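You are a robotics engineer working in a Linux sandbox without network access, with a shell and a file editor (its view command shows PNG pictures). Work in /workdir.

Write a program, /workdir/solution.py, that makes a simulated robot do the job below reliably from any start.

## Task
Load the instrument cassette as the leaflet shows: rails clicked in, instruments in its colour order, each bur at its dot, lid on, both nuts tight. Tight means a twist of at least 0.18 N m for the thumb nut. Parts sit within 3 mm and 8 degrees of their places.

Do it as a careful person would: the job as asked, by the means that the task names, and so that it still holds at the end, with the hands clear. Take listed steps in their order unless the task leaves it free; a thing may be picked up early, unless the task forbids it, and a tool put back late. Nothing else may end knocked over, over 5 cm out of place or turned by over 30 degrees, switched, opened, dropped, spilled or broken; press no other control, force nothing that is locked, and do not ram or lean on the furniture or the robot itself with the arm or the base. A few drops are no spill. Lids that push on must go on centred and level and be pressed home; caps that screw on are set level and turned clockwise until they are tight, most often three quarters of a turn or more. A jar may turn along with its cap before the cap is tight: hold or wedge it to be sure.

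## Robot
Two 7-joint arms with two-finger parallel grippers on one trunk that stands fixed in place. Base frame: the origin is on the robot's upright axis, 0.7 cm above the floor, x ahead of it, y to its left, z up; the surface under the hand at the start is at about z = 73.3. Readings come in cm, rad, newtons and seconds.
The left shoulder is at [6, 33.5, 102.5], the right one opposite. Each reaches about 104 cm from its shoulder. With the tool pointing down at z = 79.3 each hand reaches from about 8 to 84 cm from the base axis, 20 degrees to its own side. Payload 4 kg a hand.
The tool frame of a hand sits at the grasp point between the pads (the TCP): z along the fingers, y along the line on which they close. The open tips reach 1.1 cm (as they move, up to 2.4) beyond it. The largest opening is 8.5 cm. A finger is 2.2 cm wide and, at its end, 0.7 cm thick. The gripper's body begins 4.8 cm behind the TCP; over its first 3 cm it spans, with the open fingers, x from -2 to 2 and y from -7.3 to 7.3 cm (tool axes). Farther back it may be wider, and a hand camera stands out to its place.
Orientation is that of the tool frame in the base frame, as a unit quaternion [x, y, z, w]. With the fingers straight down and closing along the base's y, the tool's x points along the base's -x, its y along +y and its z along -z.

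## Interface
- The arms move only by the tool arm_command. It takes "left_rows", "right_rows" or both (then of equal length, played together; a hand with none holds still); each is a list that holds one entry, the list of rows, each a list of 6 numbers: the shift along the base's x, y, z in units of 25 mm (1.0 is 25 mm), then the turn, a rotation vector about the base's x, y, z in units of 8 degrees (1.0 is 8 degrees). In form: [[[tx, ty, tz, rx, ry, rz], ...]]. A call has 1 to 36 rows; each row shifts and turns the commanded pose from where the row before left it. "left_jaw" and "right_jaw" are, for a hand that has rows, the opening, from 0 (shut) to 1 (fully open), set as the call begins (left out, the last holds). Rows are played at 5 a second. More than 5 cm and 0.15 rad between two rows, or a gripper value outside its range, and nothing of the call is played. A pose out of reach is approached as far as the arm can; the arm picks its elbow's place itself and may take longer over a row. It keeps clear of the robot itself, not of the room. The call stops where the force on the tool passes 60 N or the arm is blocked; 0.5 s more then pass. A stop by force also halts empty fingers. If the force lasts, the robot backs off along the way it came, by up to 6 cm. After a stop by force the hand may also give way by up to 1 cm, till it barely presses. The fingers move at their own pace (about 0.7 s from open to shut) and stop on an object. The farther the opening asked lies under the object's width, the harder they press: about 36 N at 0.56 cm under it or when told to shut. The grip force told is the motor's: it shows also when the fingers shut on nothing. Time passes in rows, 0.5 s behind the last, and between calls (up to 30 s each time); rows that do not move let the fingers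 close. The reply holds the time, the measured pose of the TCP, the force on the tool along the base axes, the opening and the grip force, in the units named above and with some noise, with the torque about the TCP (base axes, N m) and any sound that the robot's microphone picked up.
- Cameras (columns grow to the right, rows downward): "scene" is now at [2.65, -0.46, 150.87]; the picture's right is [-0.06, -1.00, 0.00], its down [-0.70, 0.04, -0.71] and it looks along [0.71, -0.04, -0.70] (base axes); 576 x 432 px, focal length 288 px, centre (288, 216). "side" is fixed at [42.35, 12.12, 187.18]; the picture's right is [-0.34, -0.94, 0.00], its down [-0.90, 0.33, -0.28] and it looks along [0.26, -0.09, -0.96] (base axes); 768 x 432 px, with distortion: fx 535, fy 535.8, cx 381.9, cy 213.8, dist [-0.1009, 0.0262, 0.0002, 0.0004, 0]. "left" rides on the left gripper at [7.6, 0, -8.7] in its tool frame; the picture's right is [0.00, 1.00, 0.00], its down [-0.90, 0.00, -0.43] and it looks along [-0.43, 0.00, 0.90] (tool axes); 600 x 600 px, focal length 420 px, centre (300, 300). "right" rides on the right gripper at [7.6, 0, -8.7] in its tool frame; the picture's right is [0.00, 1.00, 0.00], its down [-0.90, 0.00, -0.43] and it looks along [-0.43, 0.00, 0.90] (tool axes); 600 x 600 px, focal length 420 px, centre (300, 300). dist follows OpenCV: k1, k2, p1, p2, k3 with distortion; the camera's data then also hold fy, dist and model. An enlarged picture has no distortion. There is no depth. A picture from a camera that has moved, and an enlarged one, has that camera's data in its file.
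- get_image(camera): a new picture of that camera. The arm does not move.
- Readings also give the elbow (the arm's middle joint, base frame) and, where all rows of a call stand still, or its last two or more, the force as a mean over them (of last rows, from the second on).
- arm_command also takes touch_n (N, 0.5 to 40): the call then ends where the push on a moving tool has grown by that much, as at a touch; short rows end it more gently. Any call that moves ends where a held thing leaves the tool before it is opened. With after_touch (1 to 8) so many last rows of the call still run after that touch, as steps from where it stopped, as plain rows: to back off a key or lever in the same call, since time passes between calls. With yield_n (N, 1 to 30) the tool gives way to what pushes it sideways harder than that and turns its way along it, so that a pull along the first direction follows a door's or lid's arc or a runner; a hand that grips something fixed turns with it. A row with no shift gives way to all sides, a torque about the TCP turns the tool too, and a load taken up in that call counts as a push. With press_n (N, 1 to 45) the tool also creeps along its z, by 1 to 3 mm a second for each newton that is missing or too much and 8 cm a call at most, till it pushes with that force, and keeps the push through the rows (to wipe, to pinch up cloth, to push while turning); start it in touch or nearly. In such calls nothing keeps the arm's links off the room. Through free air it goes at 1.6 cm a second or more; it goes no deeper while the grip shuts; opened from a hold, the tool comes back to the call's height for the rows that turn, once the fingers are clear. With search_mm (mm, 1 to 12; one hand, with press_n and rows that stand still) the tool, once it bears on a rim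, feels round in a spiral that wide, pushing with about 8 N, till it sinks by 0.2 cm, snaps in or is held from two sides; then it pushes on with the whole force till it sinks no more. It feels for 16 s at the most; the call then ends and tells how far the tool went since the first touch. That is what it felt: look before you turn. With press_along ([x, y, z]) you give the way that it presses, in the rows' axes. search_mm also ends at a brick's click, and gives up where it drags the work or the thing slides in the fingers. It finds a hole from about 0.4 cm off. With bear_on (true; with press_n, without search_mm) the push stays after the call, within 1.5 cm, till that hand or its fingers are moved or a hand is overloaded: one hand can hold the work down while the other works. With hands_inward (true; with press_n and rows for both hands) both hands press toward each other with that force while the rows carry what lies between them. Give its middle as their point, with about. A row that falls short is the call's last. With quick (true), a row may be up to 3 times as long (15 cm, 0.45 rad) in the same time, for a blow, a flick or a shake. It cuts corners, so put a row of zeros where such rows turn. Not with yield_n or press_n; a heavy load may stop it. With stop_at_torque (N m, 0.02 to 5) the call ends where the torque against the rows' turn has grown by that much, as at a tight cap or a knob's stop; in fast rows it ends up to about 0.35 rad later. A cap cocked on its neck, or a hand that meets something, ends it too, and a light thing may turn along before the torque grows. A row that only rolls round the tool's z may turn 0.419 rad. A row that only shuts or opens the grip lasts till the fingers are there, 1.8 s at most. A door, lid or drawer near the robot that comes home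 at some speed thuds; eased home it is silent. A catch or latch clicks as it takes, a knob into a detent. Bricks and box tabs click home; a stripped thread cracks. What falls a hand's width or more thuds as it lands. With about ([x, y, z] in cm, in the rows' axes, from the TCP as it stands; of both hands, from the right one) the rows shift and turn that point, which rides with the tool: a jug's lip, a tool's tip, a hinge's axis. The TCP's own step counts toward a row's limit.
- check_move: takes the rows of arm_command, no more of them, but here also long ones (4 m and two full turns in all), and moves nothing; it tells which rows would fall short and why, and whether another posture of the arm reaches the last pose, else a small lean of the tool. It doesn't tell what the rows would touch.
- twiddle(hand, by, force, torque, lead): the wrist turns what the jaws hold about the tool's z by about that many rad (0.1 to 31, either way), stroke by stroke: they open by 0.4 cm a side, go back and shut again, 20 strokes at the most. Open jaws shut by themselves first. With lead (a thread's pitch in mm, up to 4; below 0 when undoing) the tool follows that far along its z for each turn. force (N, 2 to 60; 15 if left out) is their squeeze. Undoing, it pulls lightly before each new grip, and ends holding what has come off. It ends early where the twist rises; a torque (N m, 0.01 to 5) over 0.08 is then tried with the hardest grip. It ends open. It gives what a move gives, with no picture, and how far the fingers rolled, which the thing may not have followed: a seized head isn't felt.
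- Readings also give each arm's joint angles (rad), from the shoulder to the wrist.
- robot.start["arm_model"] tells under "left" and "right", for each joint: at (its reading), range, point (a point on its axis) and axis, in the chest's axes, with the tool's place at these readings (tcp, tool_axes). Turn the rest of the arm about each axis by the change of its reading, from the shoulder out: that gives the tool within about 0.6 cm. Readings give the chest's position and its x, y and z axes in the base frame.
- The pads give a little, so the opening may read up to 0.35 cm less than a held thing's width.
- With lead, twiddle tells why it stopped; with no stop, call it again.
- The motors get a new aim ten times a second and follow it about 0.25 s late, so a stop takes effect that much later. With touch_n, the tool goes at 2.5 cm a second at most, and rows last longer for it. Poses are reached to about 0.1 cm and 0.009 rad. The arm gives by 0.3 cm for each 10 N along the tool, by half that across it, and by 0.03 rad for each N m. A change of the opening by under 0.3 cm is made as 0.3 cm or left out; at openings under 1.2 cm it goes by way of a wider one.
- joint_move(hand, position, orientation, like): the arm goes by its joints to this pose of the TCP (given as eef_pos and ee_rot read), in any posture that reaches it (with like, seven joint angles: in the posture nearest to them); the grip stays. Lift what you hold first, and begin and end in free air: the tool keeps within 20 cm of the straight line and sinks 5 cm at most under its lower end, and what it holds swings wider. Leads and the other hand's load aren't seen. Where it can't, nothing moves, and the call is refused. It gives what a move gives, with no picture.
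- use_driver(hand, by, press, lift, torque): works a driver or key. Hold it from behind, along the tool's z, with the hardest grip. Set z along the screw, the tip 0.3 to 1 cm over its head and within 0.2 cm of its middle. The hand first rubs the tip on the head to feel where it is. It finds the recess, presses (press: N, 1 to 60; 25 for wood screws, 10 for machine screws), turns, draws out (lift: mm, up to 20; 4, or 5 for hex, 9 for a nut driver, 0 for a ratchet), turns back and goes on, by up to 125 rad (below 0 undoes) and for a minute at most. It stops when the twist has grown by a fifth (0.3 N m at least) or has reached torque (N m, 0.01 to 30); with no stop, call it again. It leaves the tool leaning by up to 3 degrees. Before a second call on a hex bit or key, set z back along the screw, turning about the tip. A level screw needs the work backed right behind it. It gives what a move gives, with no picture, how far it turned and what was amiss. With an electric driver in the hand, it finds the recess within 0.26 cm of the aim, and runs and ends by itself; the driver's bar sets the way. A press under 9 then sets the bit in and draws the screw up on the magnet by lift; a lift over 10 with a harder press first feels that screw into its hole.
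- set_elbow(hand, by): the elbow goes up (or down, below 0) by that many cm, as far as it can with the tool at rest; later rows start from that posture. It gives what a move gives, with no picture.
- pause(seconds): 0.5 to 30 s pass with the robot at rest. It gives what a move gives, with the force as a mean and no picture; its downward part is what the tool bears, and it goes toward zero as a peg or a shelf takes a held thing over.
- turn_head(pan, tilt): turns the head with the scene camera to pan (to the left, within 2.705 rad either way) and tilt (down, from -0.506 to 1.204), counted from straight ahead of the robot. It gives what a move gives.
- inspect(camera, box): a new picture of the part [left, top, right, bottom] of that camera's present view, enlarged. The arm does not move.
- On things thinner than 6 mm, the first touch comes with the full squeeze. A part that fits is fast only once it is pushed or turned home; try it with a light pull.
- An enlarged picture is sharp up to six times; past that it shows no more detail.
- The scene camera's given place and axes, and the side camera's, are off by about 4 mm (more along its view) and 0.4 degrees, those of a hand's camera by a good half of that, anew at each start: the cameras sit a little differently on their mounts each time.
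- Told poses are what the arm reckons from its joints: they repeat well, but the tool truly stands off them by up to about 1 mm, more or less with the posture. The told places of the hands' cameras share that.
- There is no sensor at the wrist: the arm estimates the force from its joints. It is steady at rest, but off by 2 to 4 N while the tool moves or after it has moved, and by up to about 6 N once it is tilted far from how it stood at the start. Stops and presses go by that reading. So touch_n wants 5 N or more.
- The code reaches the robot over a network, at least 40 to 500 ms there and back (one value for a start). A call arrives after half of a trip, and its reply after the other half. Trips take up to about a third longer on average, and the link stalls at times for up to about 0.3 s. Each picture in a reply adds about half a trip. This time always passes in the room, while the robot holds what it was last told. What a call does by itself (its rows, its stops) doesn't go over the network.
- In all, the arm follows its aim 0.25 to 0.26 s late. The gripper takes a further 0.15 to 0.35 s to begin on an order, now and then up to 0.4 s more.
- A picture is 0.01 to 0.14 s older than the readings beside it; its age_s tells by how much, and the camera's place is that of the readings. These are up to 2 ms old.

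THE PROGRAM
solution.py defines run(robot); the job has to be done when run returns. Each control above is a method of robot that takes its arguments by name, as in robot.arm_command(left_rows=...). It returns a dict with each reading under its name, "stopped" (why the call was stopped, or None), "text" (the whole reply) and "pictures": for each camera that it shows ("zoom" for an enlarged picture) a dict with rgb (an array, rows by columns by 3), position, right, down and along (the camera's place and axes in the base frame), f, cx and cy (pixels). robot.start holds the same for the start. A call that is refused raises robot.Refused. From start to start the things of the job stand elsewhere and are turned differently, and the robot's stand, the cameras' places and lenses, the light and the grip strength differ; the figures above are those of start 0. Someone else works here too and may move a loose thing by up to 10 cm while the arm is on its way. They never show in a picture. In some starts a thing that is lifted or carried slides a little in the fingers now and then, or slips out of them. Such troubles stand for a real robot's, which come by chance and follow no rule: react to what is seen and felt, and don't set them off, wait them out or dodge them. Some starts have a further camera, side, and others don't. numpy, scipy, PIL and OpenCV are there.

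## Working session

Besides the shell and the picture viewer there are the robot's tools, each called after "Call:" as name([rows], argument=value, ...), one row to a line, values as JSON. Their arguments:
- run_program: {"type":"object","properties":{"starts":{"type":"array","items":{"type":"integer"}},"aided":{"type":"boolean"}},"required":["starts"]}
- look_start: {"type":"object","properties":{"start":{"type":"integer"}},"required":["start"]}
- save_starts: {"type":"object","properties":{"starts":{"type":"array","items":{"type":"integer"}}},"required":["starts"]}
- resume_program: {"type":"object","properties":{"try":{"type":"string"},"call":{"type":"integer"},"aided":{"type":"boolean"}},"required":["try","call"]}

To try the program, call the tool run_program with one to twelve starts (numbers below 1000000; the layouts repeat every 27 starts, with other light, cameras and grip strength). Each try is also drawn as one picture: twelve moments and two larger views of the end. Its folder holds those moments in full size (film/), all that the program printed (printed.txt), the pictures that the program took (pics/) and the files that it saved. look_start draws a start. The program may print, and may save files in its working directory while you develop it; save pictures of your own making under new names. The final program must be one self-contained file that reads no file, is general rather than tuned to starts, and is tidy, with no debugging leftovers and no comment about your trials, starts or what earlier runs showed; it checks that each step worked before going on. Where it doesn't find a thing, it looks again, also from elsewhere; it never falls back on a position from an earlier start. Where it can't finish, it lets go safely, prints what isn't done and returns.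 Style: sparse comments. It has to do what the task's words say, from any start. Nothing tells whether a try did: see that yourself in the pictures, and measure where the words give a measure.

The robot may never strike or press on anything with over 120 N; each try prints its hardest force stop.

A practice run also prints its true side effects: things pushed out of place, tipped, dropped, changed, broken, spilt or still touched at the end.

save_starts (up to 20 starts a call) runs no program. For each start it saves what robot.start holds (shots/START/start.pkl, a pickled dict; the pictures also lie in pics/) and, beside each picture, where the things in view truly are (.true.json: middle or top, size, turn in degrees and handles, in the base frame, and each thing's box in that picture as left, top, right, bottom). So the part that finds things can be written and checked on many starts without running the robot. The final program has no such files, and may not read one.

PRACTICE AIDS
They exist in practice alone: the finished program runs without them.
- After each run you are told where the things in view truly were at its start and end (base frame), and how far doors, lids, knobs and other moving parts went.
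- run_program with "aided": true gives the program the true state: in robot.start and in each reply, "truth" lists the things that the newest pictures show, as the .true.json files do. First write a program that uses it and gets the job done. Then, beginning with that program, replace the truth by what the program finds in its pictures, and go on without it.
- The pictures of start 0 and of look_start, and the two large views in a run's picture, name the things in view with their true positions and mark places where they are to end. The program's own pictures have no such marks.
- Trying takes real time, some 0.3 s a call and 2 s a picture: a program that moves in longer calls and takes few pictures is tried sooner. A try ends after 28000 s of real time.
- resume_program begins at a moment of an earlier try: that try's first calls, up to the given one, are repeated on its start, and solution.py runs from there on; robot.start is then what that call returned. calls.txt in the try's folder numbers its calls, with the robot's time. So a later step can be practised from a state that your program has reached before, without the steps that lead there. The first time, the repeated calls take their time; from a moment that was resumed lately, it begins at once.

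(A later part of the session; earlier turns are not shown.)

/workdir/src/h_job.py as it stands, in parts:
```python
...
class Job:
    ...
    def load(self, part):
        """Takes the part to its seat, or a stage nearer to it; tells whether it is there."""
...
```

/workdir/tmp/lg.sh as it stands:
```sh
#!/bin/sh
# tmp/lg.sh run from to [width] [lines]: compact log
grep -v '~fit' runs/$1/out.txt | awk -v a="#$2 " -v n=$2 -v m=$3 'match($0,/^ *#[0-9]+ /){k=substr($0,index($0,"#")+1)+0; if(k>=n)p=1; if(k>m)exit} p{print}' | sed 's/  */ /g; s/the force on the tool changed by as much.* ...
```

View /workdir/runs/018_start39/film.png

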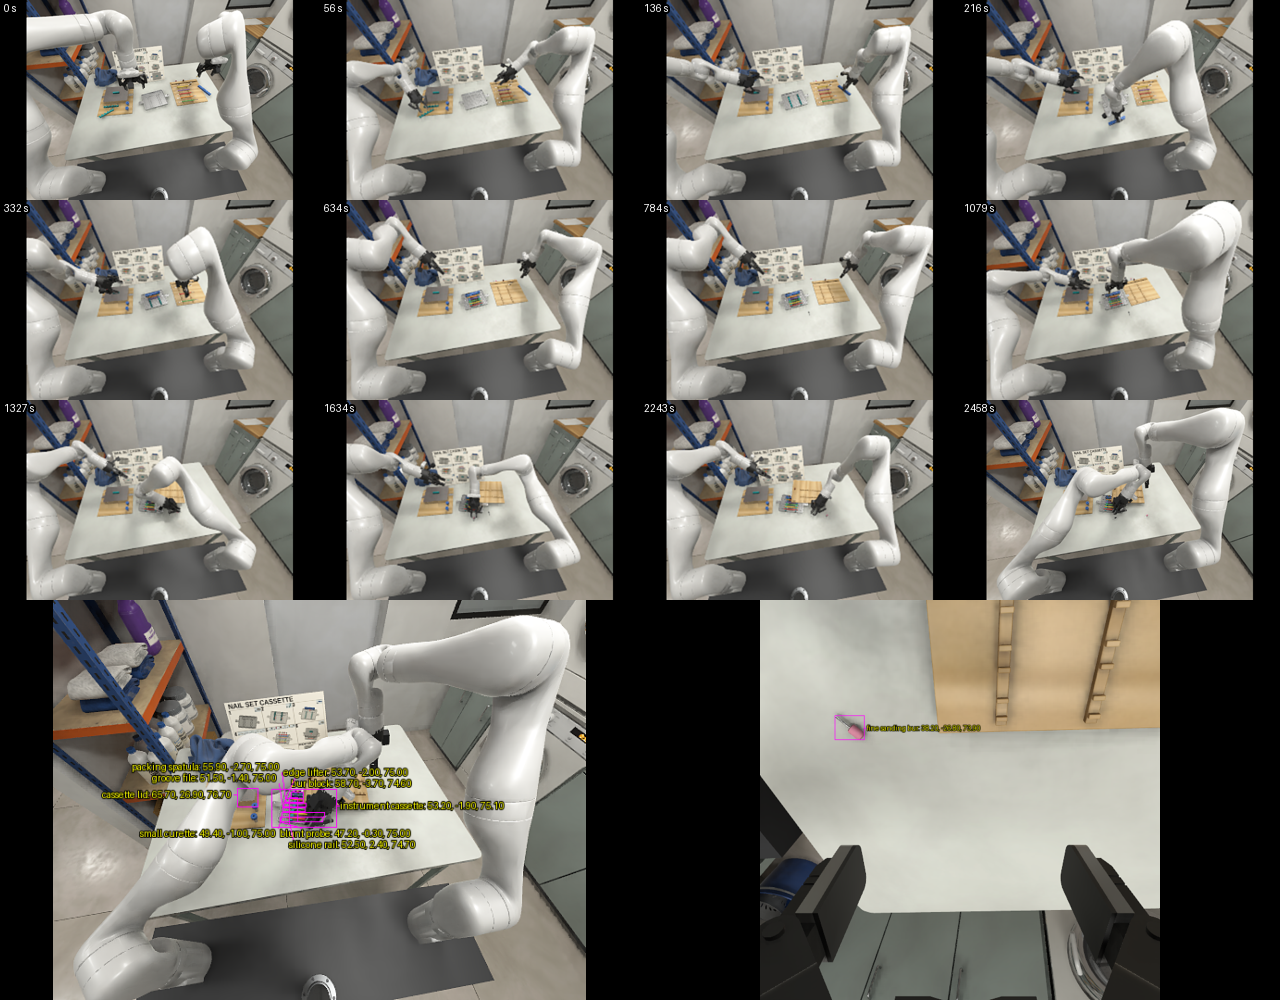

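```bash
cd /workdir && grep -E '#(495|527|542|572|602|617|677|696|697|698|71[4-9]|72[0-2]) ' runs/018_start39/out.txt | sed 's/  */ /g' | cut -c1-130; grep -B3 -A12 'take gold' runs/018_start50/out.txt | grep '#' | sed 's/  */ /g' | cut -c1-120; grep -n 'cassette right board' -A12 runs/018_start39/pics/01[0-9]_*.true.json | head -0; python3 - <<'E'
import pickle
L=pickle.load(open('/workdir/runs/018_start39/log.pkl','rb'))
for l in L[:20]:
    for t in l[4].get('truth') or []:
        if t['name']=='cassette right board': print(t); raise SystemExit
E
n=$(grep -A400 '> review' runs/018_start39/out.txt | grep -m1 -B1 'does not reach' | grep -o '#[0-9]*' | head -1 | tr -d '#'); tmp/lg.sh 018_start39 $((n-5)) $((n+3)) 230 24
```

```text
 #495 743s r rows=6 [ 73.34 -33.57 80.05] F [ 0.6 0.6 -4.7] w 1.29 38.8 
 #527 796s r rows=6 [ 74.09 -35.67 80.04] F [ 0.8 0.4 -3. ] w 1.29 38.5 
 #542 818s r rows=6 [ 73.48 -25.9 79.96] F [ 0.5 2. -3.2] w 1.29 38.8 
 #572 866s r rows=6 [ 73.89 -23.9 80.01] F [-0.3 1. -0.8] w 1.29 39.2 
 #602 913s r rows=6 [ 73.85 -24.36 80.25] F [-0.6 -0.6 -2.5] w 1.29 38.8 
 #617 937s r rows=6 [ 74.12 -24.41 80.19] F [-3. -0.6 -0.5] w 1.29 38.3 
 #677 1044s r rows=6 [ 74.98 -23.7 80.05] F [ 0.2 -1.3 -4. ] w 1.29 38.3 
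 #696 1073s r rows=3 jaw=0.32 [ 75.19 -23.66 77.57] F [1.3 1.2 1.3] w 2.74 0.1 
 #697 1075s r rows=7 [ 75.13 -23.61 83.9 ] F [ 0.2 -0.2 -0.4] w 2.74 0.1 
 #698 1079s r rows=17 jaw=1.00 [51.92 -5.7 93.14] F [-0.3 -1.4 0.5] w 8.51 0.2 
 #714 1103s r rows=15 jaw=0.41 [ 75.51 -26.41 81.64] F [-2.1 0.5 -0.9] w 3.48 0.1 
 #716 1105s r rows=5 jaw=0.27 [ 75.57 -26.42 80.61] F [-1.3 1.1 1.4] w 2.29 0.0 
 #717 1107s r rows=7 touch_n=8 [ 75.57 -26.47 78.91] F [-1.2 -0.5 -0.1] w 2.29 0.0 
 #718 1110s r rows=3 jaw=0.00 [ 75.63 -26.41 79.03] F [-1.3 0.9 -1.5] w 1.29 38.8 
 #719 1111s r rows=6 [ 75.51 -26.38 80.57] F [-3.6 -1.4 -6.3] w 1.29 39.0 
 #721 1114s r rows=16 [62.5 -5.49 83.16] F [-1.5 -0.2 0.1] w 0.0 31.2 rel -0.04 0.02 4.52 |0.2 -0.0 -179.8 stopped in row 13 (righ
 #722 1119s r rows=16 jaw=1.00 [ 71.42 -25.26 85.55] F [-0.6 -0.4 2.3] w 8.51 0.0 
 #307 524s r rows=7 jaw=0.41 [ 78.53 -41.45 82.61] F [-0.7 0.6 -0.9] w 3.54 0.0 
 #309 527s r rows=5 jaw=0.24 [ 78.59 -41.39 81.55] F [-0.9 0.3 -0.4] w 2.04 0.1 
 #310 529s r rows=7 touch_n=8 [ 78.58 -41.37 79.83] F [-0.7 -1. 0.8] w 2.04 0.1 
 #311 531s r rows=3 jaw=0.00 [ 78.58 -41.37 79.87] F [-0.7 -1.1 0.9] w 0.99 34.6 
 #312 533s r rows=6 [ 78.57 -41.35 81.54] F [ 0. 0. -0.3] w 0.99 34.9 
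 #314 538s r rows=22 [65.83 1.94 82.06] F [-1.2 0.8 0. ] w 0.99 35.0 rel 0.03 0.08 2.19 |-0.0 0.2 -15.3
 #333 570s l rows=13 jaw=1.00 [ 66.14 20.78 100.34] F [ 0.9 -0.3 0.4] w 8.47 0.1 
 #334 574s r rows=18 jaw=0.41 [64.5 -1.09 81.71] F [-0.7 0.1 0.1] w 3.47 0.1 
 #336 577s r rows=5 jaw=0.16 [64.67 -0.92 80.68] F [ 0.4 0.6 -0.4] w 1.36 0.1 
 #337 579s r rows=7 touch_n=8 [64.65 -0.93 79.02] F [ 0. 0.2 -1.2] w 1.36 0.0 
 #338 581s r rows=3 jaw=0.00 [64.59 -0.91 79.03] F [-2.3 0.6 -0.1] w 0.99 34.9 
 #339 583s r rows=6 [64.67 -0.96 80.72] F [-0.5 0.9 -2.2] w 0.99 34.9 rel -0.13 0.18 3.15 |-155.4 89.8 12.7
 #341 589s r rows=24 [64.29 1.49 81.33] F [-0.8 -0.8 -0.5] w 0.99 35.1 rel 0.00 0.03 2.22 |-0.2 0.2 -74.8
{'name': 'cassette right board', 'centre': [62.2, -34.9, 74.3], 'size': [26.8, 27.0, 2.0], 'yaw': -88.0, 'tilt': 0, 'foot_top_z': [73.3, 75.3]}
 #1397 2421s l rows=7 touch_n=8 [40.12 -3.38 75.97] F [-1.1 -0.3 2.2] w 1.0 38.8
 #1398 2422s l rows=3 jaw=0.16 [40.13 -3.42 75.94] F [-0.6 0.3 3.9] w 1.37 0.3
 #1399 2424s l rows=6 [40.09 -3.38 77.82] F [ 0.3 0.6 -0.1] w 1.37 0.1
 #1400 2426s l rows=7 [40.08 -3.37 83.98] F [ 0.9 0.4 -0.7] w 1.37 0.1
 > review
 #1401 2430s r rows=16 jaw=1.00 [57.7 -4.48 92.96] F [-0.3 -0.5 0.4] w 8.51 0.0
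 > post_watcher right bur block
 #1402 2433s r rows=30 [ 53.6 -26.98 94.7 ] F [0.3 2. 0.2] w 8.51 0.0 right hand out of reach, approached as far as the arm can: row 10 (row 10: the arm would meet the other arm; short by 1.1 cm and 0.052 rad)
 !! Setback the right arm does not reach there
 #1403 2434s l rows=17 [40.07 -3.39 83.97] F [ 1. 0.2 -0.4] w 1.37 0.0 left hand out of reach, approached as far as the arm can: row 1 (row 1: the arm would meet the other arm; short by 4.4 cm and 0.122 rad)
 #1404 2435s l rows=17 [40.07 -3.38 83.96] F [ 1.2 0.4 -0.5] w 1.37 0.0 left hand out of reach, approached as far as the arm can: row 1 (row 1: the arm would meet the other arm; short by 4.3 cm and 0.122 rad)
 #1405 2435s r rows=17 [ 53.61 -26.96 94.71] F [-0.5 3. -0.7] w 8.51 0.1 right hand out of reach, approached as far as the arm can: row 1 (row 1: the arm would meet the other arm; short by 2.4 cm and 0.14 rad)grep: runs/018_start39/pics/01[0-9]_*.true.json: No such file or directory
```

```bash
cd /workdir; ls; wc -l src/*
```

```text
build.sh
exp
pics
runs
shots
solution.py
src
start0
tmp
  132 src/a_geometry.py
   86 src/b_shapes.py
  302 src/c_vision.py
  246 src/d_arm.py
  167 src/e_parts.py
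  387 src/f_cell.py
  152 src/g_plan.py
  326 src/h_job.py
 1798 total
```

```bash
cd /workdir; cat src/d_arm.py src/e_parts.py
```

```text
# ---------------------------------------------------------------- the arms

UPPER_ARM, FOREARM, HAND_LENGTH = 42.08, 31.43, 30.95
NEAREST, FARTHEST = 30, 72.8
CAMERA = shift(7.6, 0, -8.7) @ turn('y', -25.5) @ turn('z', 90)
ELBOW_ROOM = 13                                   # least distance between the two arms' centre lines
TRUNK_ROOM = 18                                   # how far elbow and wrist should stay from the robot's axis
STIFFNESS = 13                                    # N per cm pushed down
SCATTER = np.array([.05, .05, .05, .3, .3, .3])   # how far a move ends off its aim by mere chance
STILL = [0.] * 6


class Camera:
    def __init__(self, cell, name, arm=None):
        self.cell, self.name, self.arm = cell, name, arm
        self.white = self.whole = None
        self.correction = np.eye(4)

    def look(self, target=None, size=None):
        """A view of everything, or an enlarged one of so many cm around the target."""
        if target is None:
            picture = self.cell.call('get_image', camera=self.name)['pictures'][self.name]
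        else:
            whole = copy.copy(self.whole or self.look())
            if self.arm:
                whole.pose = self.arm.tool @ CAMERA
            full = np.array(whole.rgb.shape[1::-1])
            half = full / 2 * np.clip(size * whole.scale(target) / full[0], 1 / 6, .99)
            centre = np.clip(whole.project([target])[0], half, full - half)
            picture = self.cell.call('inspect', camera=self.name,
                                     box=np.r_[centre - half, centre + half].tolist())['pictures']['zoom']
        if self.white is None:
            self.white = table_colour(picture)
        view = View(picture, self.white, [arm.obstacles()[0] for arm in self.cell.arms])
        view.pose = view.pose @ self.correction
        if target is None:
            self.whole = view
        return view


class Arm:
    """Kinematics and motion of one arm."""

    def __init__(self, cell, name):
        self.cell, self.name = cell, name
        self.side = 1 if name == 'left' else -1
        self.signs = np.array([-1, 1, 1, 1, 1, 1, 1] if name == 'left' else [1, 1, -1, 1, -1, 1, -1])
        self.shoulder = np.array([6, 33 * self.side, 0]) + cell.readings['chest position']
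        self.home = shift(*self.shoulder + (32, 15 * self.side, -2)) @ turn('z', 25 * self.side) @ DOWN
        self.aim = self.tool
        self.held = self.grip = None
        self.shunned = []                         # goals with which the part in work has come to no good end
        self.camera = Camera(cell, name, self)

    def reading(self, key):
        return np.array(self.cell.readings[f'{self.name}_{key}'])

    @property
    def tool(self):
        return frame(Rotation.from_quat(self.reading('ee_rot')), self.reading('eef_pos'))

    @property
    def joints(self):
        return self.reading('joint angles') * self.signs

    @property
    def opening(self):
        return float(self.reading('gripper_width'))

    @property
    def other(self):
        return next(arm for arm in self.cell.arms if arm is not self)

    def bodies(self):
        """The shapes that move with the tool, and their poses in its frame."""
        return [(gripper(self.opening), np.eye(4))] + ([(self.held.shape, self.grip)] if self.held else [])

    def wrist(self, poses):
        return poses[..., :3, 3] - HAND_LENGTH * poses[..., :3, 2] - self.shoulder

    def links(self, joints):
        pose = shift(*self.shoulder)
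        for axis, angle, length in zip('zyzyzyz', np.degrees(joints).T, (0, UPPER_ARM, 0, FOREARM, 0, HAND_LENGTH, 0)):
            pose = pose @ turn(axis, angle) @ shift(0, 0, length)
            yield pose

    def forward(self, joints):
        return [*self.links(joints)][-1] @ turn('z', 180)

    def skeleton(self, joints):
        """Points along the arm's centre line."""
        ends = np.stack([link[..., :3, 3] for link in self.links(joints)], -2)[..., ::2, None, :]
        points = ends[..., :-1, :, :] + np.diff(ends, axis=-3) * np.linspace(.125, 1, 8)[:, None]
        return points.reshape(*joints.shape[:-1], -1, 3)

    def room(self, joints, others):
        """How near each of these postures comes to the other arm in any of its."""
        return cKDTree(self.other.skeleton(others).reshape(-1, 3)).query(self.skeleton(joints))[0].min(-1)

    def posture(self, poses):
        """The easiest joint angles for each pose and their strain, infinite when out of reach."""
        swivel, flip = every(np.linspace(-.9, .9, 7), (1, -1))
        wrist = self.wrist(poses)[:, None]
        reach = norm(wrist, axis=-1)
        span, along = np.clip(reach, NEAREST, FARTHEST), unit(wrist)
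        bend = np.arccos((span ** 2 - UPPER_ARM ** 2 - FOREARM ** 2) / (2 * UPPER_ARM * FOREARM))
        rise = np.arccos((span ** 2 + UPPER_ARM ** 2 - FOREARM ** 2) / (2 * span * UPPER_ARM))[..., None]
        above = unit(UP - along[..., 2:] * along)
        elbow = along * np.cos(rise) + np.sin(rise) * (
            np.cos(swivel)[:, None] * above + np.sin(swivel)[:, None] * np.cross(along, above))
        q = np.zeros(elbow.shape[:2] + (7,))
        q[..., 0], q[..., 1], q[..., 3] = np.arctan2(elbow[..., 1], elbow[..., 0]), np.arccos(elbow[..., 2]), bend

        def pair(i):
            return (turn('z', np.degrees(q[..., i])) @ turn('y', np.degrees(q[..., i + 1])))[..., :3, :3]

        upper = pair(0)
        forearm = ((along * span[..., None] - UPPER_ARM * elbow)[..., None, :] @ upper)[..., 0, :]
        q[..., 2] = np.arctan2(forearm[..., 1], forearm[..., 0])
        rest = (upper @ pair(2)).swapaxes(-1, -2) @ (poses[:, None, :3, :3] * (-1, -1, 1))
        q[..., 4] = np.arctan2(flip * rest[..., 1, 2], flip * rest[..., 0, 2])
        q[..., 5] = flip * np.arccos(np.clip(rest[..., 2, 2], -1, 1))
        q[..., 6] = np.arctan2(flip * rest[..., 2, 1], -flip * rest[..., 2, 0])
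        excess = np.maximum(0, abs(q) - (2.5, 1.9, 2.5, 2.2, 2.4, 1.65, 2.5))
        strain = swivel ** 2 + .2 * q[..., 2] ** 2 + .15 * q[..., 4] ** 2 + 25 * (excess ** 2).sum(-1)
        strain += 20 * np.maximum(0, .35 - q[..., 1]) ** 2 + .1 * np.maximum(0, reach - 70) ** 2
        for joint in (wrist, UPPER_ARM * elbow):
            strain += (np.maximum(0, TRUNK_ROOM - norm((self.shoulder + joint)[..., :2], axis=-1)) / 6) ** 2
        best = np.arange(len(q)), strain.argmin(1)
        strain = np.where((abs(reach - span)[:, 0] < .01) & (strain[best] < 3), strain[best], np.inf)
        for pose in self.shunned:
            distance, angle = apart(poses, pose)
            strain += 2 * np.exp(-(distance / 10) ** 2 - (angle / 25) ** 2)
        return q[best], strain

    def clearance(self, poses, obstacles, bodies=None):
        gaps = np.full(len(poses), np.inf)
        for (shape, offset), obstacle in itertools.product(bodies or self.bodies(), obstacles):
            gaps = np.minimum(gaps, shape.gap(poses @ offset, *obstacle))
        return gaps

    def aloft(self, poses):
        """The poses lifted to where hand and load pass over everything on the table."""
        lowest = np.min([shape.lowest(poses @ offset) for shape, offset in self.bodies()], axis=0)
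        poses = raised(poses, np.maximum(0, self.cell.travel_height - lowest))
        wrist = self.wrist(poses)
        level = np.sqrt(np.maximum(np.clip(norm(wrist, axis=1), NEAREST, FARTHEST + .4) ** 2 - wrist[:, 2] ** 2, 1))
        poses[:, :2, 3] += unit(wrist[:, :2]) * level[:, None] - wrist[:, :2]
        return poses

    def route(self, goal):
        """A path that is nearly straight in the joints and bends toward home where it must."""
        last, home = self.posture(np.array([goal, self.home]))[0]
        t = np.linspace(0, 1, 40)[:, None]
        for detour in (0, .3, .6, 1):
            joints = (1 - t) * self.joints + t * last
            joints += detour * 4 * t * (1 - t) * (home - joints)
            path = self.forward(joints)
            for end, wanted, weight in ((0, self.aim, 1 - t), (-1, goal, t)):
                error = Rotation.from_matrix(wanted[:3, :3] @ path[end, :3, :3].T).as_rotvec()
                path[:, :3, :3] = Rotation.from_rotvec(weight * error).as_matrix() @ path[:, :3, :3]
                path[:, :3, 3] += weight * (wanted[:3, 3] - path[end, :3, 3])
            path = self.aloft(path)
            gaps = self.clearance(path, self.cell.tall_things() + self.other.obstacles())
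            if gaps.min() >= min(2, gaps[0], gaps[-1]) - .3:
                break
        return np.array([*path, goal]), joints

    def obstacles(self):
        return [(shape, self.tool @ offset) for shape, offset in self.bodies()]

    def rows(self, path, pace):
        path = np.array([self.aim, *path])
        lengths, angles = apart(path[1:], path[:-1])
        clock = np.r_[0, np.cumsum(np.maximum(lengths / pace, angles / min(8, 2 + 4 * pace)) + 1e-6)]
        ticks = np.linspace(0, clock[-1], int(clock[-1]) + 2)
        turns = Slerp(clock, Rotation.from_matrix(path[:, :3, :3]))(ticks)
        places = np.transpose([np.interp(ticks, clock, path[:, i, 3]) for i in range(3)])
        return np.c_[np.diff(places, axis=0) / 2.5, (turns[1:] * turns[:-1].inv()).as_rotvec(degrees=True) / 8].tolist()

    def command(self, rows, **options):
        """Plays the rows and tells whether a touch ended them."""
        for first in range(0, len(rows), 36):
            reply = self.cell.call('arm_command', **{f'{self.name}_rows': [rows[first:first + 36]]}, **options)
            if reply['stopped'] or 'out of reach' in reply['text']:
                self.aim = self.tool
                if 'touch_n' in options and 'the force on the tool' in (reply['stopped'] or ''):
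                    return True
                raise Setback(reply['stopped'] or f'the {self.name} arm does not reach there')
        return False

    def push(self, *path, pace=.2, **options):
        """Aims along the path; the arm gives where it meets something."""
        rows, self.aim = self.rows(path, pace), path[-1]
        return self.command(rows + [STILL] * int(min(3, 1 + pace)), **options)

    def move(self, *path, pace=1.5, **options):
        """Goes through free air. What it misses by is made up for in the next move."""
        self.push(*path, pace=pace, **options)
        miss = inv(self.aim) @ self.tool
        miss = np.r_[miss[:3, 3], Rotation.from_matrix(miss[:3, :3]).as_rotvec(degrees=True)]
        self.aim = self.aim @ nudge(miss - np.clip(miss / 2, -SCATTER, SCATTER))
        if norm(miss[:3]) > 1.5 or norm(miss[3:]) > 5:
            raise Setback(f'the {self.name} arm was held up')

    def press(self, force):
        """Pushes down till the force is reached, and eases off."""
        start = self.aim
        if not self.push(raised(start, -1.4 * force / STIFFNESS), pace=.25, touch_n=force):
            self.push(start, pace=.8)

    def twiddle(self, radians):
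        """Turns a nut clockwise along its thread; tells whether it came to a stop."""
        reply = self.cell.call('twiddle', hand=self.name, by=radians, lead=THREAD_PITCH, torque=1.4 * TIGHT, force=25)
        self.aim = self.tool
        return bool(reply['stopped'])

    def crowding(self, goal):
        """How far the way to the goal reaches into the other arm's room."""
        path, joints = self.route(goal)
        return max(0, 2 - self.clearance(path[10:], self.other.obstacles()).min(),
                   ELBOW_ROOM - self.room(joints, self.other.joints).min())

    def follow_route(self, goal, opening=None):
        self.cell.last_goal = self, goal
        self.move(*self.route(goal)[0], pace=3 if self.held else 4.5, **self.jaw(opening))

    def travel(self, goal, opening=None):
        """Goes to the goal. The other arm makes way, and this one first if it has the other hemmed in."""
        if self.crowding(goal):
            own, others = (arm.crowding(arm.home) + 3 * arm.posture(arm.home[None])[1][0] for arm in (self, self.other))
            if own < others - .5:
                self.follow_route(self.home)
            self.other.follow_route(self.other.home)
        self.follow_route(goal, opening)

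    def jaw(self, opening):
        return {} if opening is None else {f'{self.name}_jaw': float(np.clip(opening / FULL_OPENING, 0, 1))}

    def set_opening(self, opening):
        self.command([STILL] * (3 + int(abs(opening - self.opening) / 2.5)), **self.jaw(opening))

    def rise(self):
        self.move(raised(self.aim, 1), self.aloft(raised(self.aim, 2)[None])[0])


# ---------------------------------------------------------------- how each part is held and seated

GRASP = np.dtype([('pose', float, (4, 4)), ('width', float), ('opening', float), ('give', float), ('cost', float)])
ALL_ROUND = np.arange(0, 360, 15)


def grasps(pinches, width, opening, give, cost):
    """Grasps in a part's frame. A pinch lies between the fingertips; give is how much higher it may be taken."""
    table = np.zeros(len(pinches), GRASP)
    table['pose'] = pinches @ shift(0, 0, -fingertip(width))
    table['width'], table['opening'], table['give'], table['cost'] = width, opening, give, cost
    return table


def from_above(width, opening, floor, give, places=(0,), yaws=(0, 180), leans=(0, 10, 20, 30, 40), cost=0):
    """Grasps of an upright part that reach down to that height on it."""
    x, yaw, lean = every(places, yaws, np.union1d(leans, np.negative(leans)))
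    height = floor + 1.1 * abs(np.sin(np.radians(lean)))
    return grasps(shift(x, 0, height) @ turn('z', yaw) @ turn('y', lean) @ DOWN, width, opening, give,
                  cost + abs(x) / 3 + (lean / 25) ** 2)


def from_aside(radius, height, opening, give, slants=(0, 20, 28, 36, 44), slide=.62, cost=0):
    """Grasps of a round part lying down. Slanted ones take it with the pads' lower corners."""
    roll, way, slant = every(ALL_ROUND, (1, -1), np.union1d(slants, np.negative(slants)))
    slide = slide * way * np.sign(slant)
    depth = (radius - (1.1 - abs(slide)) * abs(np.sin(np.radians(slant)))) / np.cos(np.radians(slant))
    pinches = shift(0, 0, height) @ turn('z', roll) @ turn('y', way * (90 - slant)) @ DOWN @ shift(slide, 0, depth)
    return grasps(pinches, 2 * radius, opening, give, cost + (slant / 50) ** 2)


class Thing:
    def __init__(self, name, shape, pose=None):
        self.name, self.shape, self.pose = name, shape, pose

    @property
    def centre(self):
        return apply(self.pose, [self.shape.middle])[0]


class Part(Thing):
    """Something to be loaded. Its seat is its final pose in the cassette's frame."""

    long_axis = 0                                 # which of its own axes that is
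    lies = np.eye(4)[None]                        # the ways in which it may be found lying
    rests = np.eye(4)[None]                       # the ways in which it may be put down, best first
    symmetries = np.eye(4)[None]
    spread = (.3, .3, .6, 12, 4, 2)               # how far a first guess of its pose may be off
    steady = False                                # whether it is seldom found other than upright
    least_share = .6                              # the share of its outline that a picture must show
    entry = .4                                    # how far over its seat it is still free
    let_go = 0                                    # how far over its seat the fingers may have to leave it
    leeway = .2                                   # how far over its seat it may seem to be when it is home
    slack = .3                                    # and how far aside of it
    dip = .1                                      # how much deeper than their grasp the fingers aim
    force = 40                                    # the push, in N, that takes it home
    locks = False                                 # whether it must be heard or felt to be fast
    press_at = (0,)                               # where along its length it is pushed
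    rolls = False                                 # whether a fingertip can roll it out of a corner
    snug = False                                  # its grasps are made to just fit inside the cassette's rim

    def __init__(self, name, shape, seat=None):
        super().__init__(name, shape)
        self.seat, self.seated = seat, False
        self.dead_ends = []                       # places at which no grasp would do

    def tidy(self, pose):
        """Of the poses that look the same, the one that the grasps are written for."""
        return pose


class Rail(Part):
    lies = turn('x', np.arange(-135, 181, 45))
    rests = turn('x', [0, 90, -90])
    symmetries = turn('z', [0, 180])
    locks, press_at = True, (-3.4, 3.4)

    def __init__(self, name, y):
        super().__init__(name, RAIL, shift(RAIL_X, y, FLOOR))
        x, side, yaw = every((0, -NOTCH_PITCH, NOTCH_PITCH), (1, -1), (1, -1))
        in_notches = (shift(x, -.6 * side, 1.8) @ turn('x', 45 * side) @ turn('z', 90 * yaw) @ DOWN
                      @ shift(-.4 * side * yaw, 0, .8))
        flat = from_above(1.8, 2.8, -.45, .4, places=(0, -3, 3), cost=1)
        self.grasps = np.concatenate([from_above(1.2, 2.2, .7, .2, places=(0, -1.1, 1.1, -3.4, 3.4)),
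                                      grasps(in_notches, 3.45, 3.78, .15, 1 + abs(x) / 2), flat, flat])
        rolls = np.repeat(shift(0, 0, .9) @ self.rests[1:], len(flat), axis=0)
        self.grasps['pose'][-len(rolls):] = rolls @ self.grasps['pose'][-len(rolls):]


class Block(Part):
    lies = turn('z', [0, 180] * 4) @ turn('x', np.repeat([0, 90, 180, 270], 2))
    entry, steady, snug, press_at = .5, True, True, (-3.5, 3.5)

    def __init__(self):
        super().__init__('bur block', BLOCK, shift(BLOCK_X, BLOCK_Y, FLOOR) @ turn('z', 90))
        self.grasps = from_above(2.2, 3.2, .75, .2, places=(0, -2, 2, -4, 4))


class Instrument(Part):
    spread = (.3, .3, .6, 0, 3, 2)
    entry, slack, force, snug, rolls = 1.1, .23, 25, True, True

    def __init__(self, colour):
        super().__init__(f'{colour} instrument', instrument(colour))
        self.colour = colour
        self.grasps = np.concatenate([from_above(1, opening, -.4, .15, places=(0, -1.5, 1.5), cost=cost)
                                      for opening, cost in ((2, 0), (1.5, 1))])

    def tidy(self, pose):
        along = pose[:3, 0] * (1 if pose[1, 0] > 0 else -1)
        return shift(*pose[:3, 3]) @ turn('z', heading(along)) @ turn('y', -np.degrees(np.arcsin(along[2])))


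class Round(Part):
    long_axis, rolls = 2, True
    symmetries = turn('z', ALL_ROUND)

    def tidy(self, pose):
        tilt = np.degrees(np.arccos(np.clip(pose[2, 2], -1, 1)))
        return shift(*pose[:3, 3]) @ turn('z', heading(pose[:3, 2])) @ turn('y', tilt)


class Bur(Round):
    lies, rests = turn('y', [83, 92, 103]), turn('y', [90])
    spread, least_share = (.15, .15, .7, 0, 5, 5), .74
    entry, let_go, dip, force = 1.2, .4, .22, 15

    def __init__(self, colour):
        super().__init__(f'{colour} bur', BURS[colour])
        self.colour = colour
        head, radius = self.shape.pieces[0][1], self.shape.halves[0, 0]
        widest = head[head[:, 0] > radius - .065, 2].mean()
        lies_level = colour != 'white'
        roll, way, slide = every(ALL_ROUND, (90, -90), (0, -.5, .5) * lies_level)
        by_its_ends = shift(0, 0, 1.77) @ turn('z', roll) @ turn('x', way) @ shift(slide, 0, .4)
        by_its_shank = np.concatenate([from_aside(.15, height, 1.25, .06, (0, 8, 20), cost=2) for height in (.5, 1.2)])
        pad_ends = apply(by_its_shank['pose'], box(1.1, 0, fingertip(.3) - np.array([0, .7])))[..., 2].max(1)
        self.grasps = np.concatenate([
            from_above(2 * radius, 2 * radius + 1, 2, .3, yaws=ALL_ROUND),
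            from_aside(radius, widest, 2 * radius + 1, .3),
            from_aside(radius, widest, 2 * radius + .4, .3, cost=1),
            *(from_aside(radius, widest + off, 2 * radius + .4, .3, (0,), cost=1.5) for off in (-.8, .8)),
            by_its_shank[pad_ends < 1.8],
            grasps(by_its_ends, 3.5, 4.3, .3, 3 + abs(slide))])


class Lid(Part):
    entry, leeway, slack, force = STUD_TOP - RIM, .4, .5, 15

    def __init__(self):
        super().__init__('lid', LID, shift(0, 0, RIM))
        self.grasps = np.concatenate([from_above(1.4, 3, LID_TOP + .3, 0, yaws=(90, 270)),
                                      from_above(5, 6.4, LID_TOP + .3, 0, cost=.5)])


class Nut(Round):
    lies = np.concatenate([turn('y', [0, 180]), turn('z', np.arange(0, 360, 20)) @ turn('y', 77)])
    rests = turn('y', [0, 90])
    spread = (.4, .4, 1, 3, 3, 7)
    entry, let_go, steady, locks = 1.6, .4, True, True

    def __init__(self, name, y):
        super().__init__(name, NUT, shift(0, y, RIM + .3))
        self.grasps = np.concatenate([from_above(2.5, 3.6, 3, 0, yaws=ALL_ROUND, leans=(0,)),
                                      from_aside(1.25, 3.4, 3.6, .8, slide=0, cost=1)])
```

```bash
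cd /workdir; cat src/g_plan.py
```

```text
# ---------------------------------------------------------------- choosing grasps

MARGIN, HOVER, RELEASE = .12, 2.5, .4


@dataclass
class Plan:
    cost: float
    arm: Arm
    grasp: np.void
    tool: np.ndarray                              # where the hand takes the part
    goal: np.ndarray                              # where the part goes
    final: bool = True                            # whether that is its seat


class Planner:
    def __init__(self, cell, part):
        self.cell, self.part = cell, part
        self.obstacles = cell.obstacles(part, cell.cassette if part.snug else None)

    def clear(self, tools, opening, margin=MARGIN):
        hand, tools = gripper(opening), raised(tools, MARGIN + .01)
        free = hand.lowest(tools) > self.cell.table + margin
        for obstacle in self.obstacles:
            free[free] = hand.gap(tools[free], *obstacle) > margin
        return free

    @staticmethod
    def effort(arm, tools):
        lean = np.degrees(np.arccos(np.clip(-tools[:, 2, 2], -1, 1)))
        effort = (lean / 55) ** 4 + np.maximum(0, -arm.side * tools[:, 1, 3] / 25) ** 2
        possible = (lean < 72) & (norm(arm.wrist(tools), axis=1) < FARTHEST)
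        effort[~possible] = np.inf
        effort[possible] += arm.posture(tools[possible])[1]
        return effort

    def picks(self, arm, pose):
        """The grasps by which the arm can take the part at that pose, each as deep as it goes."""
        table = self.part.grasps.copy()
        tools = pose @ table['pose']
        table['cost'] += self.effort(arm, tools) + 8 * tools[:, 2, 1] ** 2
        pending, done = np.isfinite(table['cost']) & (abs(tools[:, 2, 1]) < .6), np.zeros(len(table), bool)
        for share in (0, .25, .5, .75, 1):
            for opening in np.unique(table['opening'][pending]):
                tried = np.flatnonzero(pending & (table['opening'] == opening))
                higher = raised(tools[tried], share * table['give'][tried])
                free = self.clear(higher, opening)
                table['pose'][tried[free]] = inv(pose) @ higher[free]
                table['cost'][tried[free]] += 2 * share ** 2
                pending[tried[free]], done[tried[free]] = False, True
        return table[done]

    def prospects(self, pose):
        """How well the part can be taken at that pose: up to 1 for each kind of grasp."""
        picks = np.concatenate([self.picks(arm, pose) for arm in self.cell.arms])
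        return sum(1 / (1 + picks['cost'][picks['width'] == width].min()) for width in np.unique(picks['width']))

    def carry(self, arm, pose, picks, goals, coaxial=False):
        """The best way of taking the part by one of the picks and letting go of it at one of the goals."""
        if coaxial:
            picks = picks[picks['pose'][:, 2, 2] < -.999]
        pick, goal = every(np.arange(len(picks)), np.arange(len(goals)))
        tools = goals[goal] @ picks['pose'][pick]
        costs = picks['cost'][pick] + self.effort(arm, tools) + 5 * np.maximum(0, arm.side * tools[:, 1, 2]) ** 2
        order = np.argsort(costs)[:np.isfinite(costs).sum()]
        for first in range(0, len(order), 40):
            batch = order[first:first + 40]
            widths, free = picks['width'][pick[batch]], np.zeros(len(batch), bool)
            for width in np.unique(widths):
                free[widths == width] = self.clear(tools[batch[widths == width]], width + RELEASE)
            if free.any():
                i = batch[free][0]
                return Plan(costs[i], arm, picks[pick[i]], pose @ picks['pose'][pick[i]], goals[goal[i]])
        return None

    def direct(self, pose):
        """The best plan that takes the part from that pose to its seat."""
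        part = self.part
        goals = raised(self.cell.cassette.pose @ part.seat, part.let_go) @ part.symmetries
        plans = [self.carry(arm, pose, self.picks(arm, pose), goals, isinstance(part, Nut)) for arm in self.cell.arms]
        return min(filter(None, plans), key=lambda plan: plan.cost, default=None)

    def free_places(self):
        """Bare places of the table in front of the work, nearest first."""
        cell, radius = self.cell, self.part.shape.radius
        front = min(board.centre[0] for board in cell.boards) - 16 - radius
        x, y = every((front, front - 3), cell.cassette.centre[1] + np.arange(-30, 31, 10))
        places = shift(x, y, cell.table)
        room = Shape((None, box(radius + 1, radius + 1, (0, 3))))
        for obstacle in cell.obstacles(self.part):
            places = places[room.gap(places, *obstacle) > 0]
        places = places[np.unique(places[:, 1, 3], return_index=True)[1]]
        return sorted(places, key=lambda place: apart(place, self.part.pose)[0] + apart(place, cell.cassette.pose)[0])

    def staged(self, pose):
        """The best plan that puts the part down where it can then be taken to its seat."""
        part, best = self.part, None
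        picks = [(arm, self.picks(arm, pose)) for arm in self.cell.arms]
        for place in self.free_places():
            for (rank, rest), yaw in itertools.product(enumerate(part.rests), ALL_ROUND[::3]):
                resting = turn('z', yaw) @ rest @ shift(*-part.shape.middle)
                resting = place @ raised(resting, -part.shape.lowest(resting))
                goals = resting @ (part.symmetries if isinstance(part, Round) else np.eye(4)[None])
                plans = [self.carry(arm, pose, table, raised(goals, .05)) for arm, table in picks]
                plan = min(filter(None, plans), key=lambda plan: plan.cost, default=None)
                if plan and (not best or plan.cost + rank < best.cost):
                    onward = plan if part.seat is None else self.direct(resting)
                    plan.cost += rank + 2 + (onward.cost if onward else 50 - 5 * self.prospects(resting))
                    plan.final = False
                    best = plan if not best or plan.cost < best.cost else best
            if best and best.cost < 30:
                break
        return best

    def best(self):
        plans = [self.direct(self.part.pose)]
        if not plans[0] or plans[0].cost > 4:
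            plans.append(self.staged(self.part.pose))
        return min(filter(None, plans), key=lambda plan: plan.cost, default=None)

    def stroke(self):
        """The arm, and the two ends of a stroke of its shut fingers, that rolls the part toward the open."""
        part, options = self.part, []
        radius = part.shape.halves[0, 1]
        top = shift(*apply(part.pose, part.shape.centres)[0] + radius * UP) @ turn('z', heading(part.pose[:3, part.long_axis]))
        lead, along, tilt, yaw, lean = every(np.arange(-.3, .5, .1), (0, -.4, .4), (0, -10, 10, -20, 20), (0, 180),
                                             (0, -15, 15, -30, 30, -40, 40))
        for arm, way in itertools.product(self.cell.arms, (1, -1)):
            def rolled(pose, distance):
                return top @ shift(0, way * distance, 0) @ inv(top) @ pose

            distance = lead + .6
            starts = (top @ turn('x', tilt) @ shift(along, -way * lead, 0) @ turn('z', yaw) @ turn('y', lean) @ DOWN
                      @ shift(-.8 * np.sign(lean), 0, -fingertip(0)))
            ends = rolled(starts, 2 * distance)
            costs = np.maximum(self.effort(arm, starts), self.effort(arm, ends))
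            costs += abs(along) + abs(tilt) / 10 + abs(lean) / 30 - 2 * distance
            costs[~(self.clear(starts, 0, .03) & self.clear(ends, 0, .03))] = np.inf
            track = rolled(raised(part.pose, .4), np.array([.5, 1, 1.5, 2]))
            free = np.min([part.shape.gap(track, *obstacle) for obstacle in self.obstacles], axis=0) > -.1
            for place in part.dead_ends:
                free &= norm((apply(track, [part.shape.middle])[:, 0] - place)[:, :2], axis=1) > .4
            free = np.cumprod(free)
            costs -= free.sum() + 3 * max(clear and self.prospects(raised(pose, -.4)) for clear, pose in zip(free, track))
            options.append((costs.min(), arm, starts[costs.argmin()], ends[costs.argmin()]))
        cost, *stroke = min(options, key=lambda option: option[0])
        if not part.rolls or abs(part.pose[2, part.long_axis]) > .7 or np.isinf(cost):
            raise Setback(f'there is no way to grip the {part.name}')
        part.dead_ends.append(part.centre)
        return stroke
```

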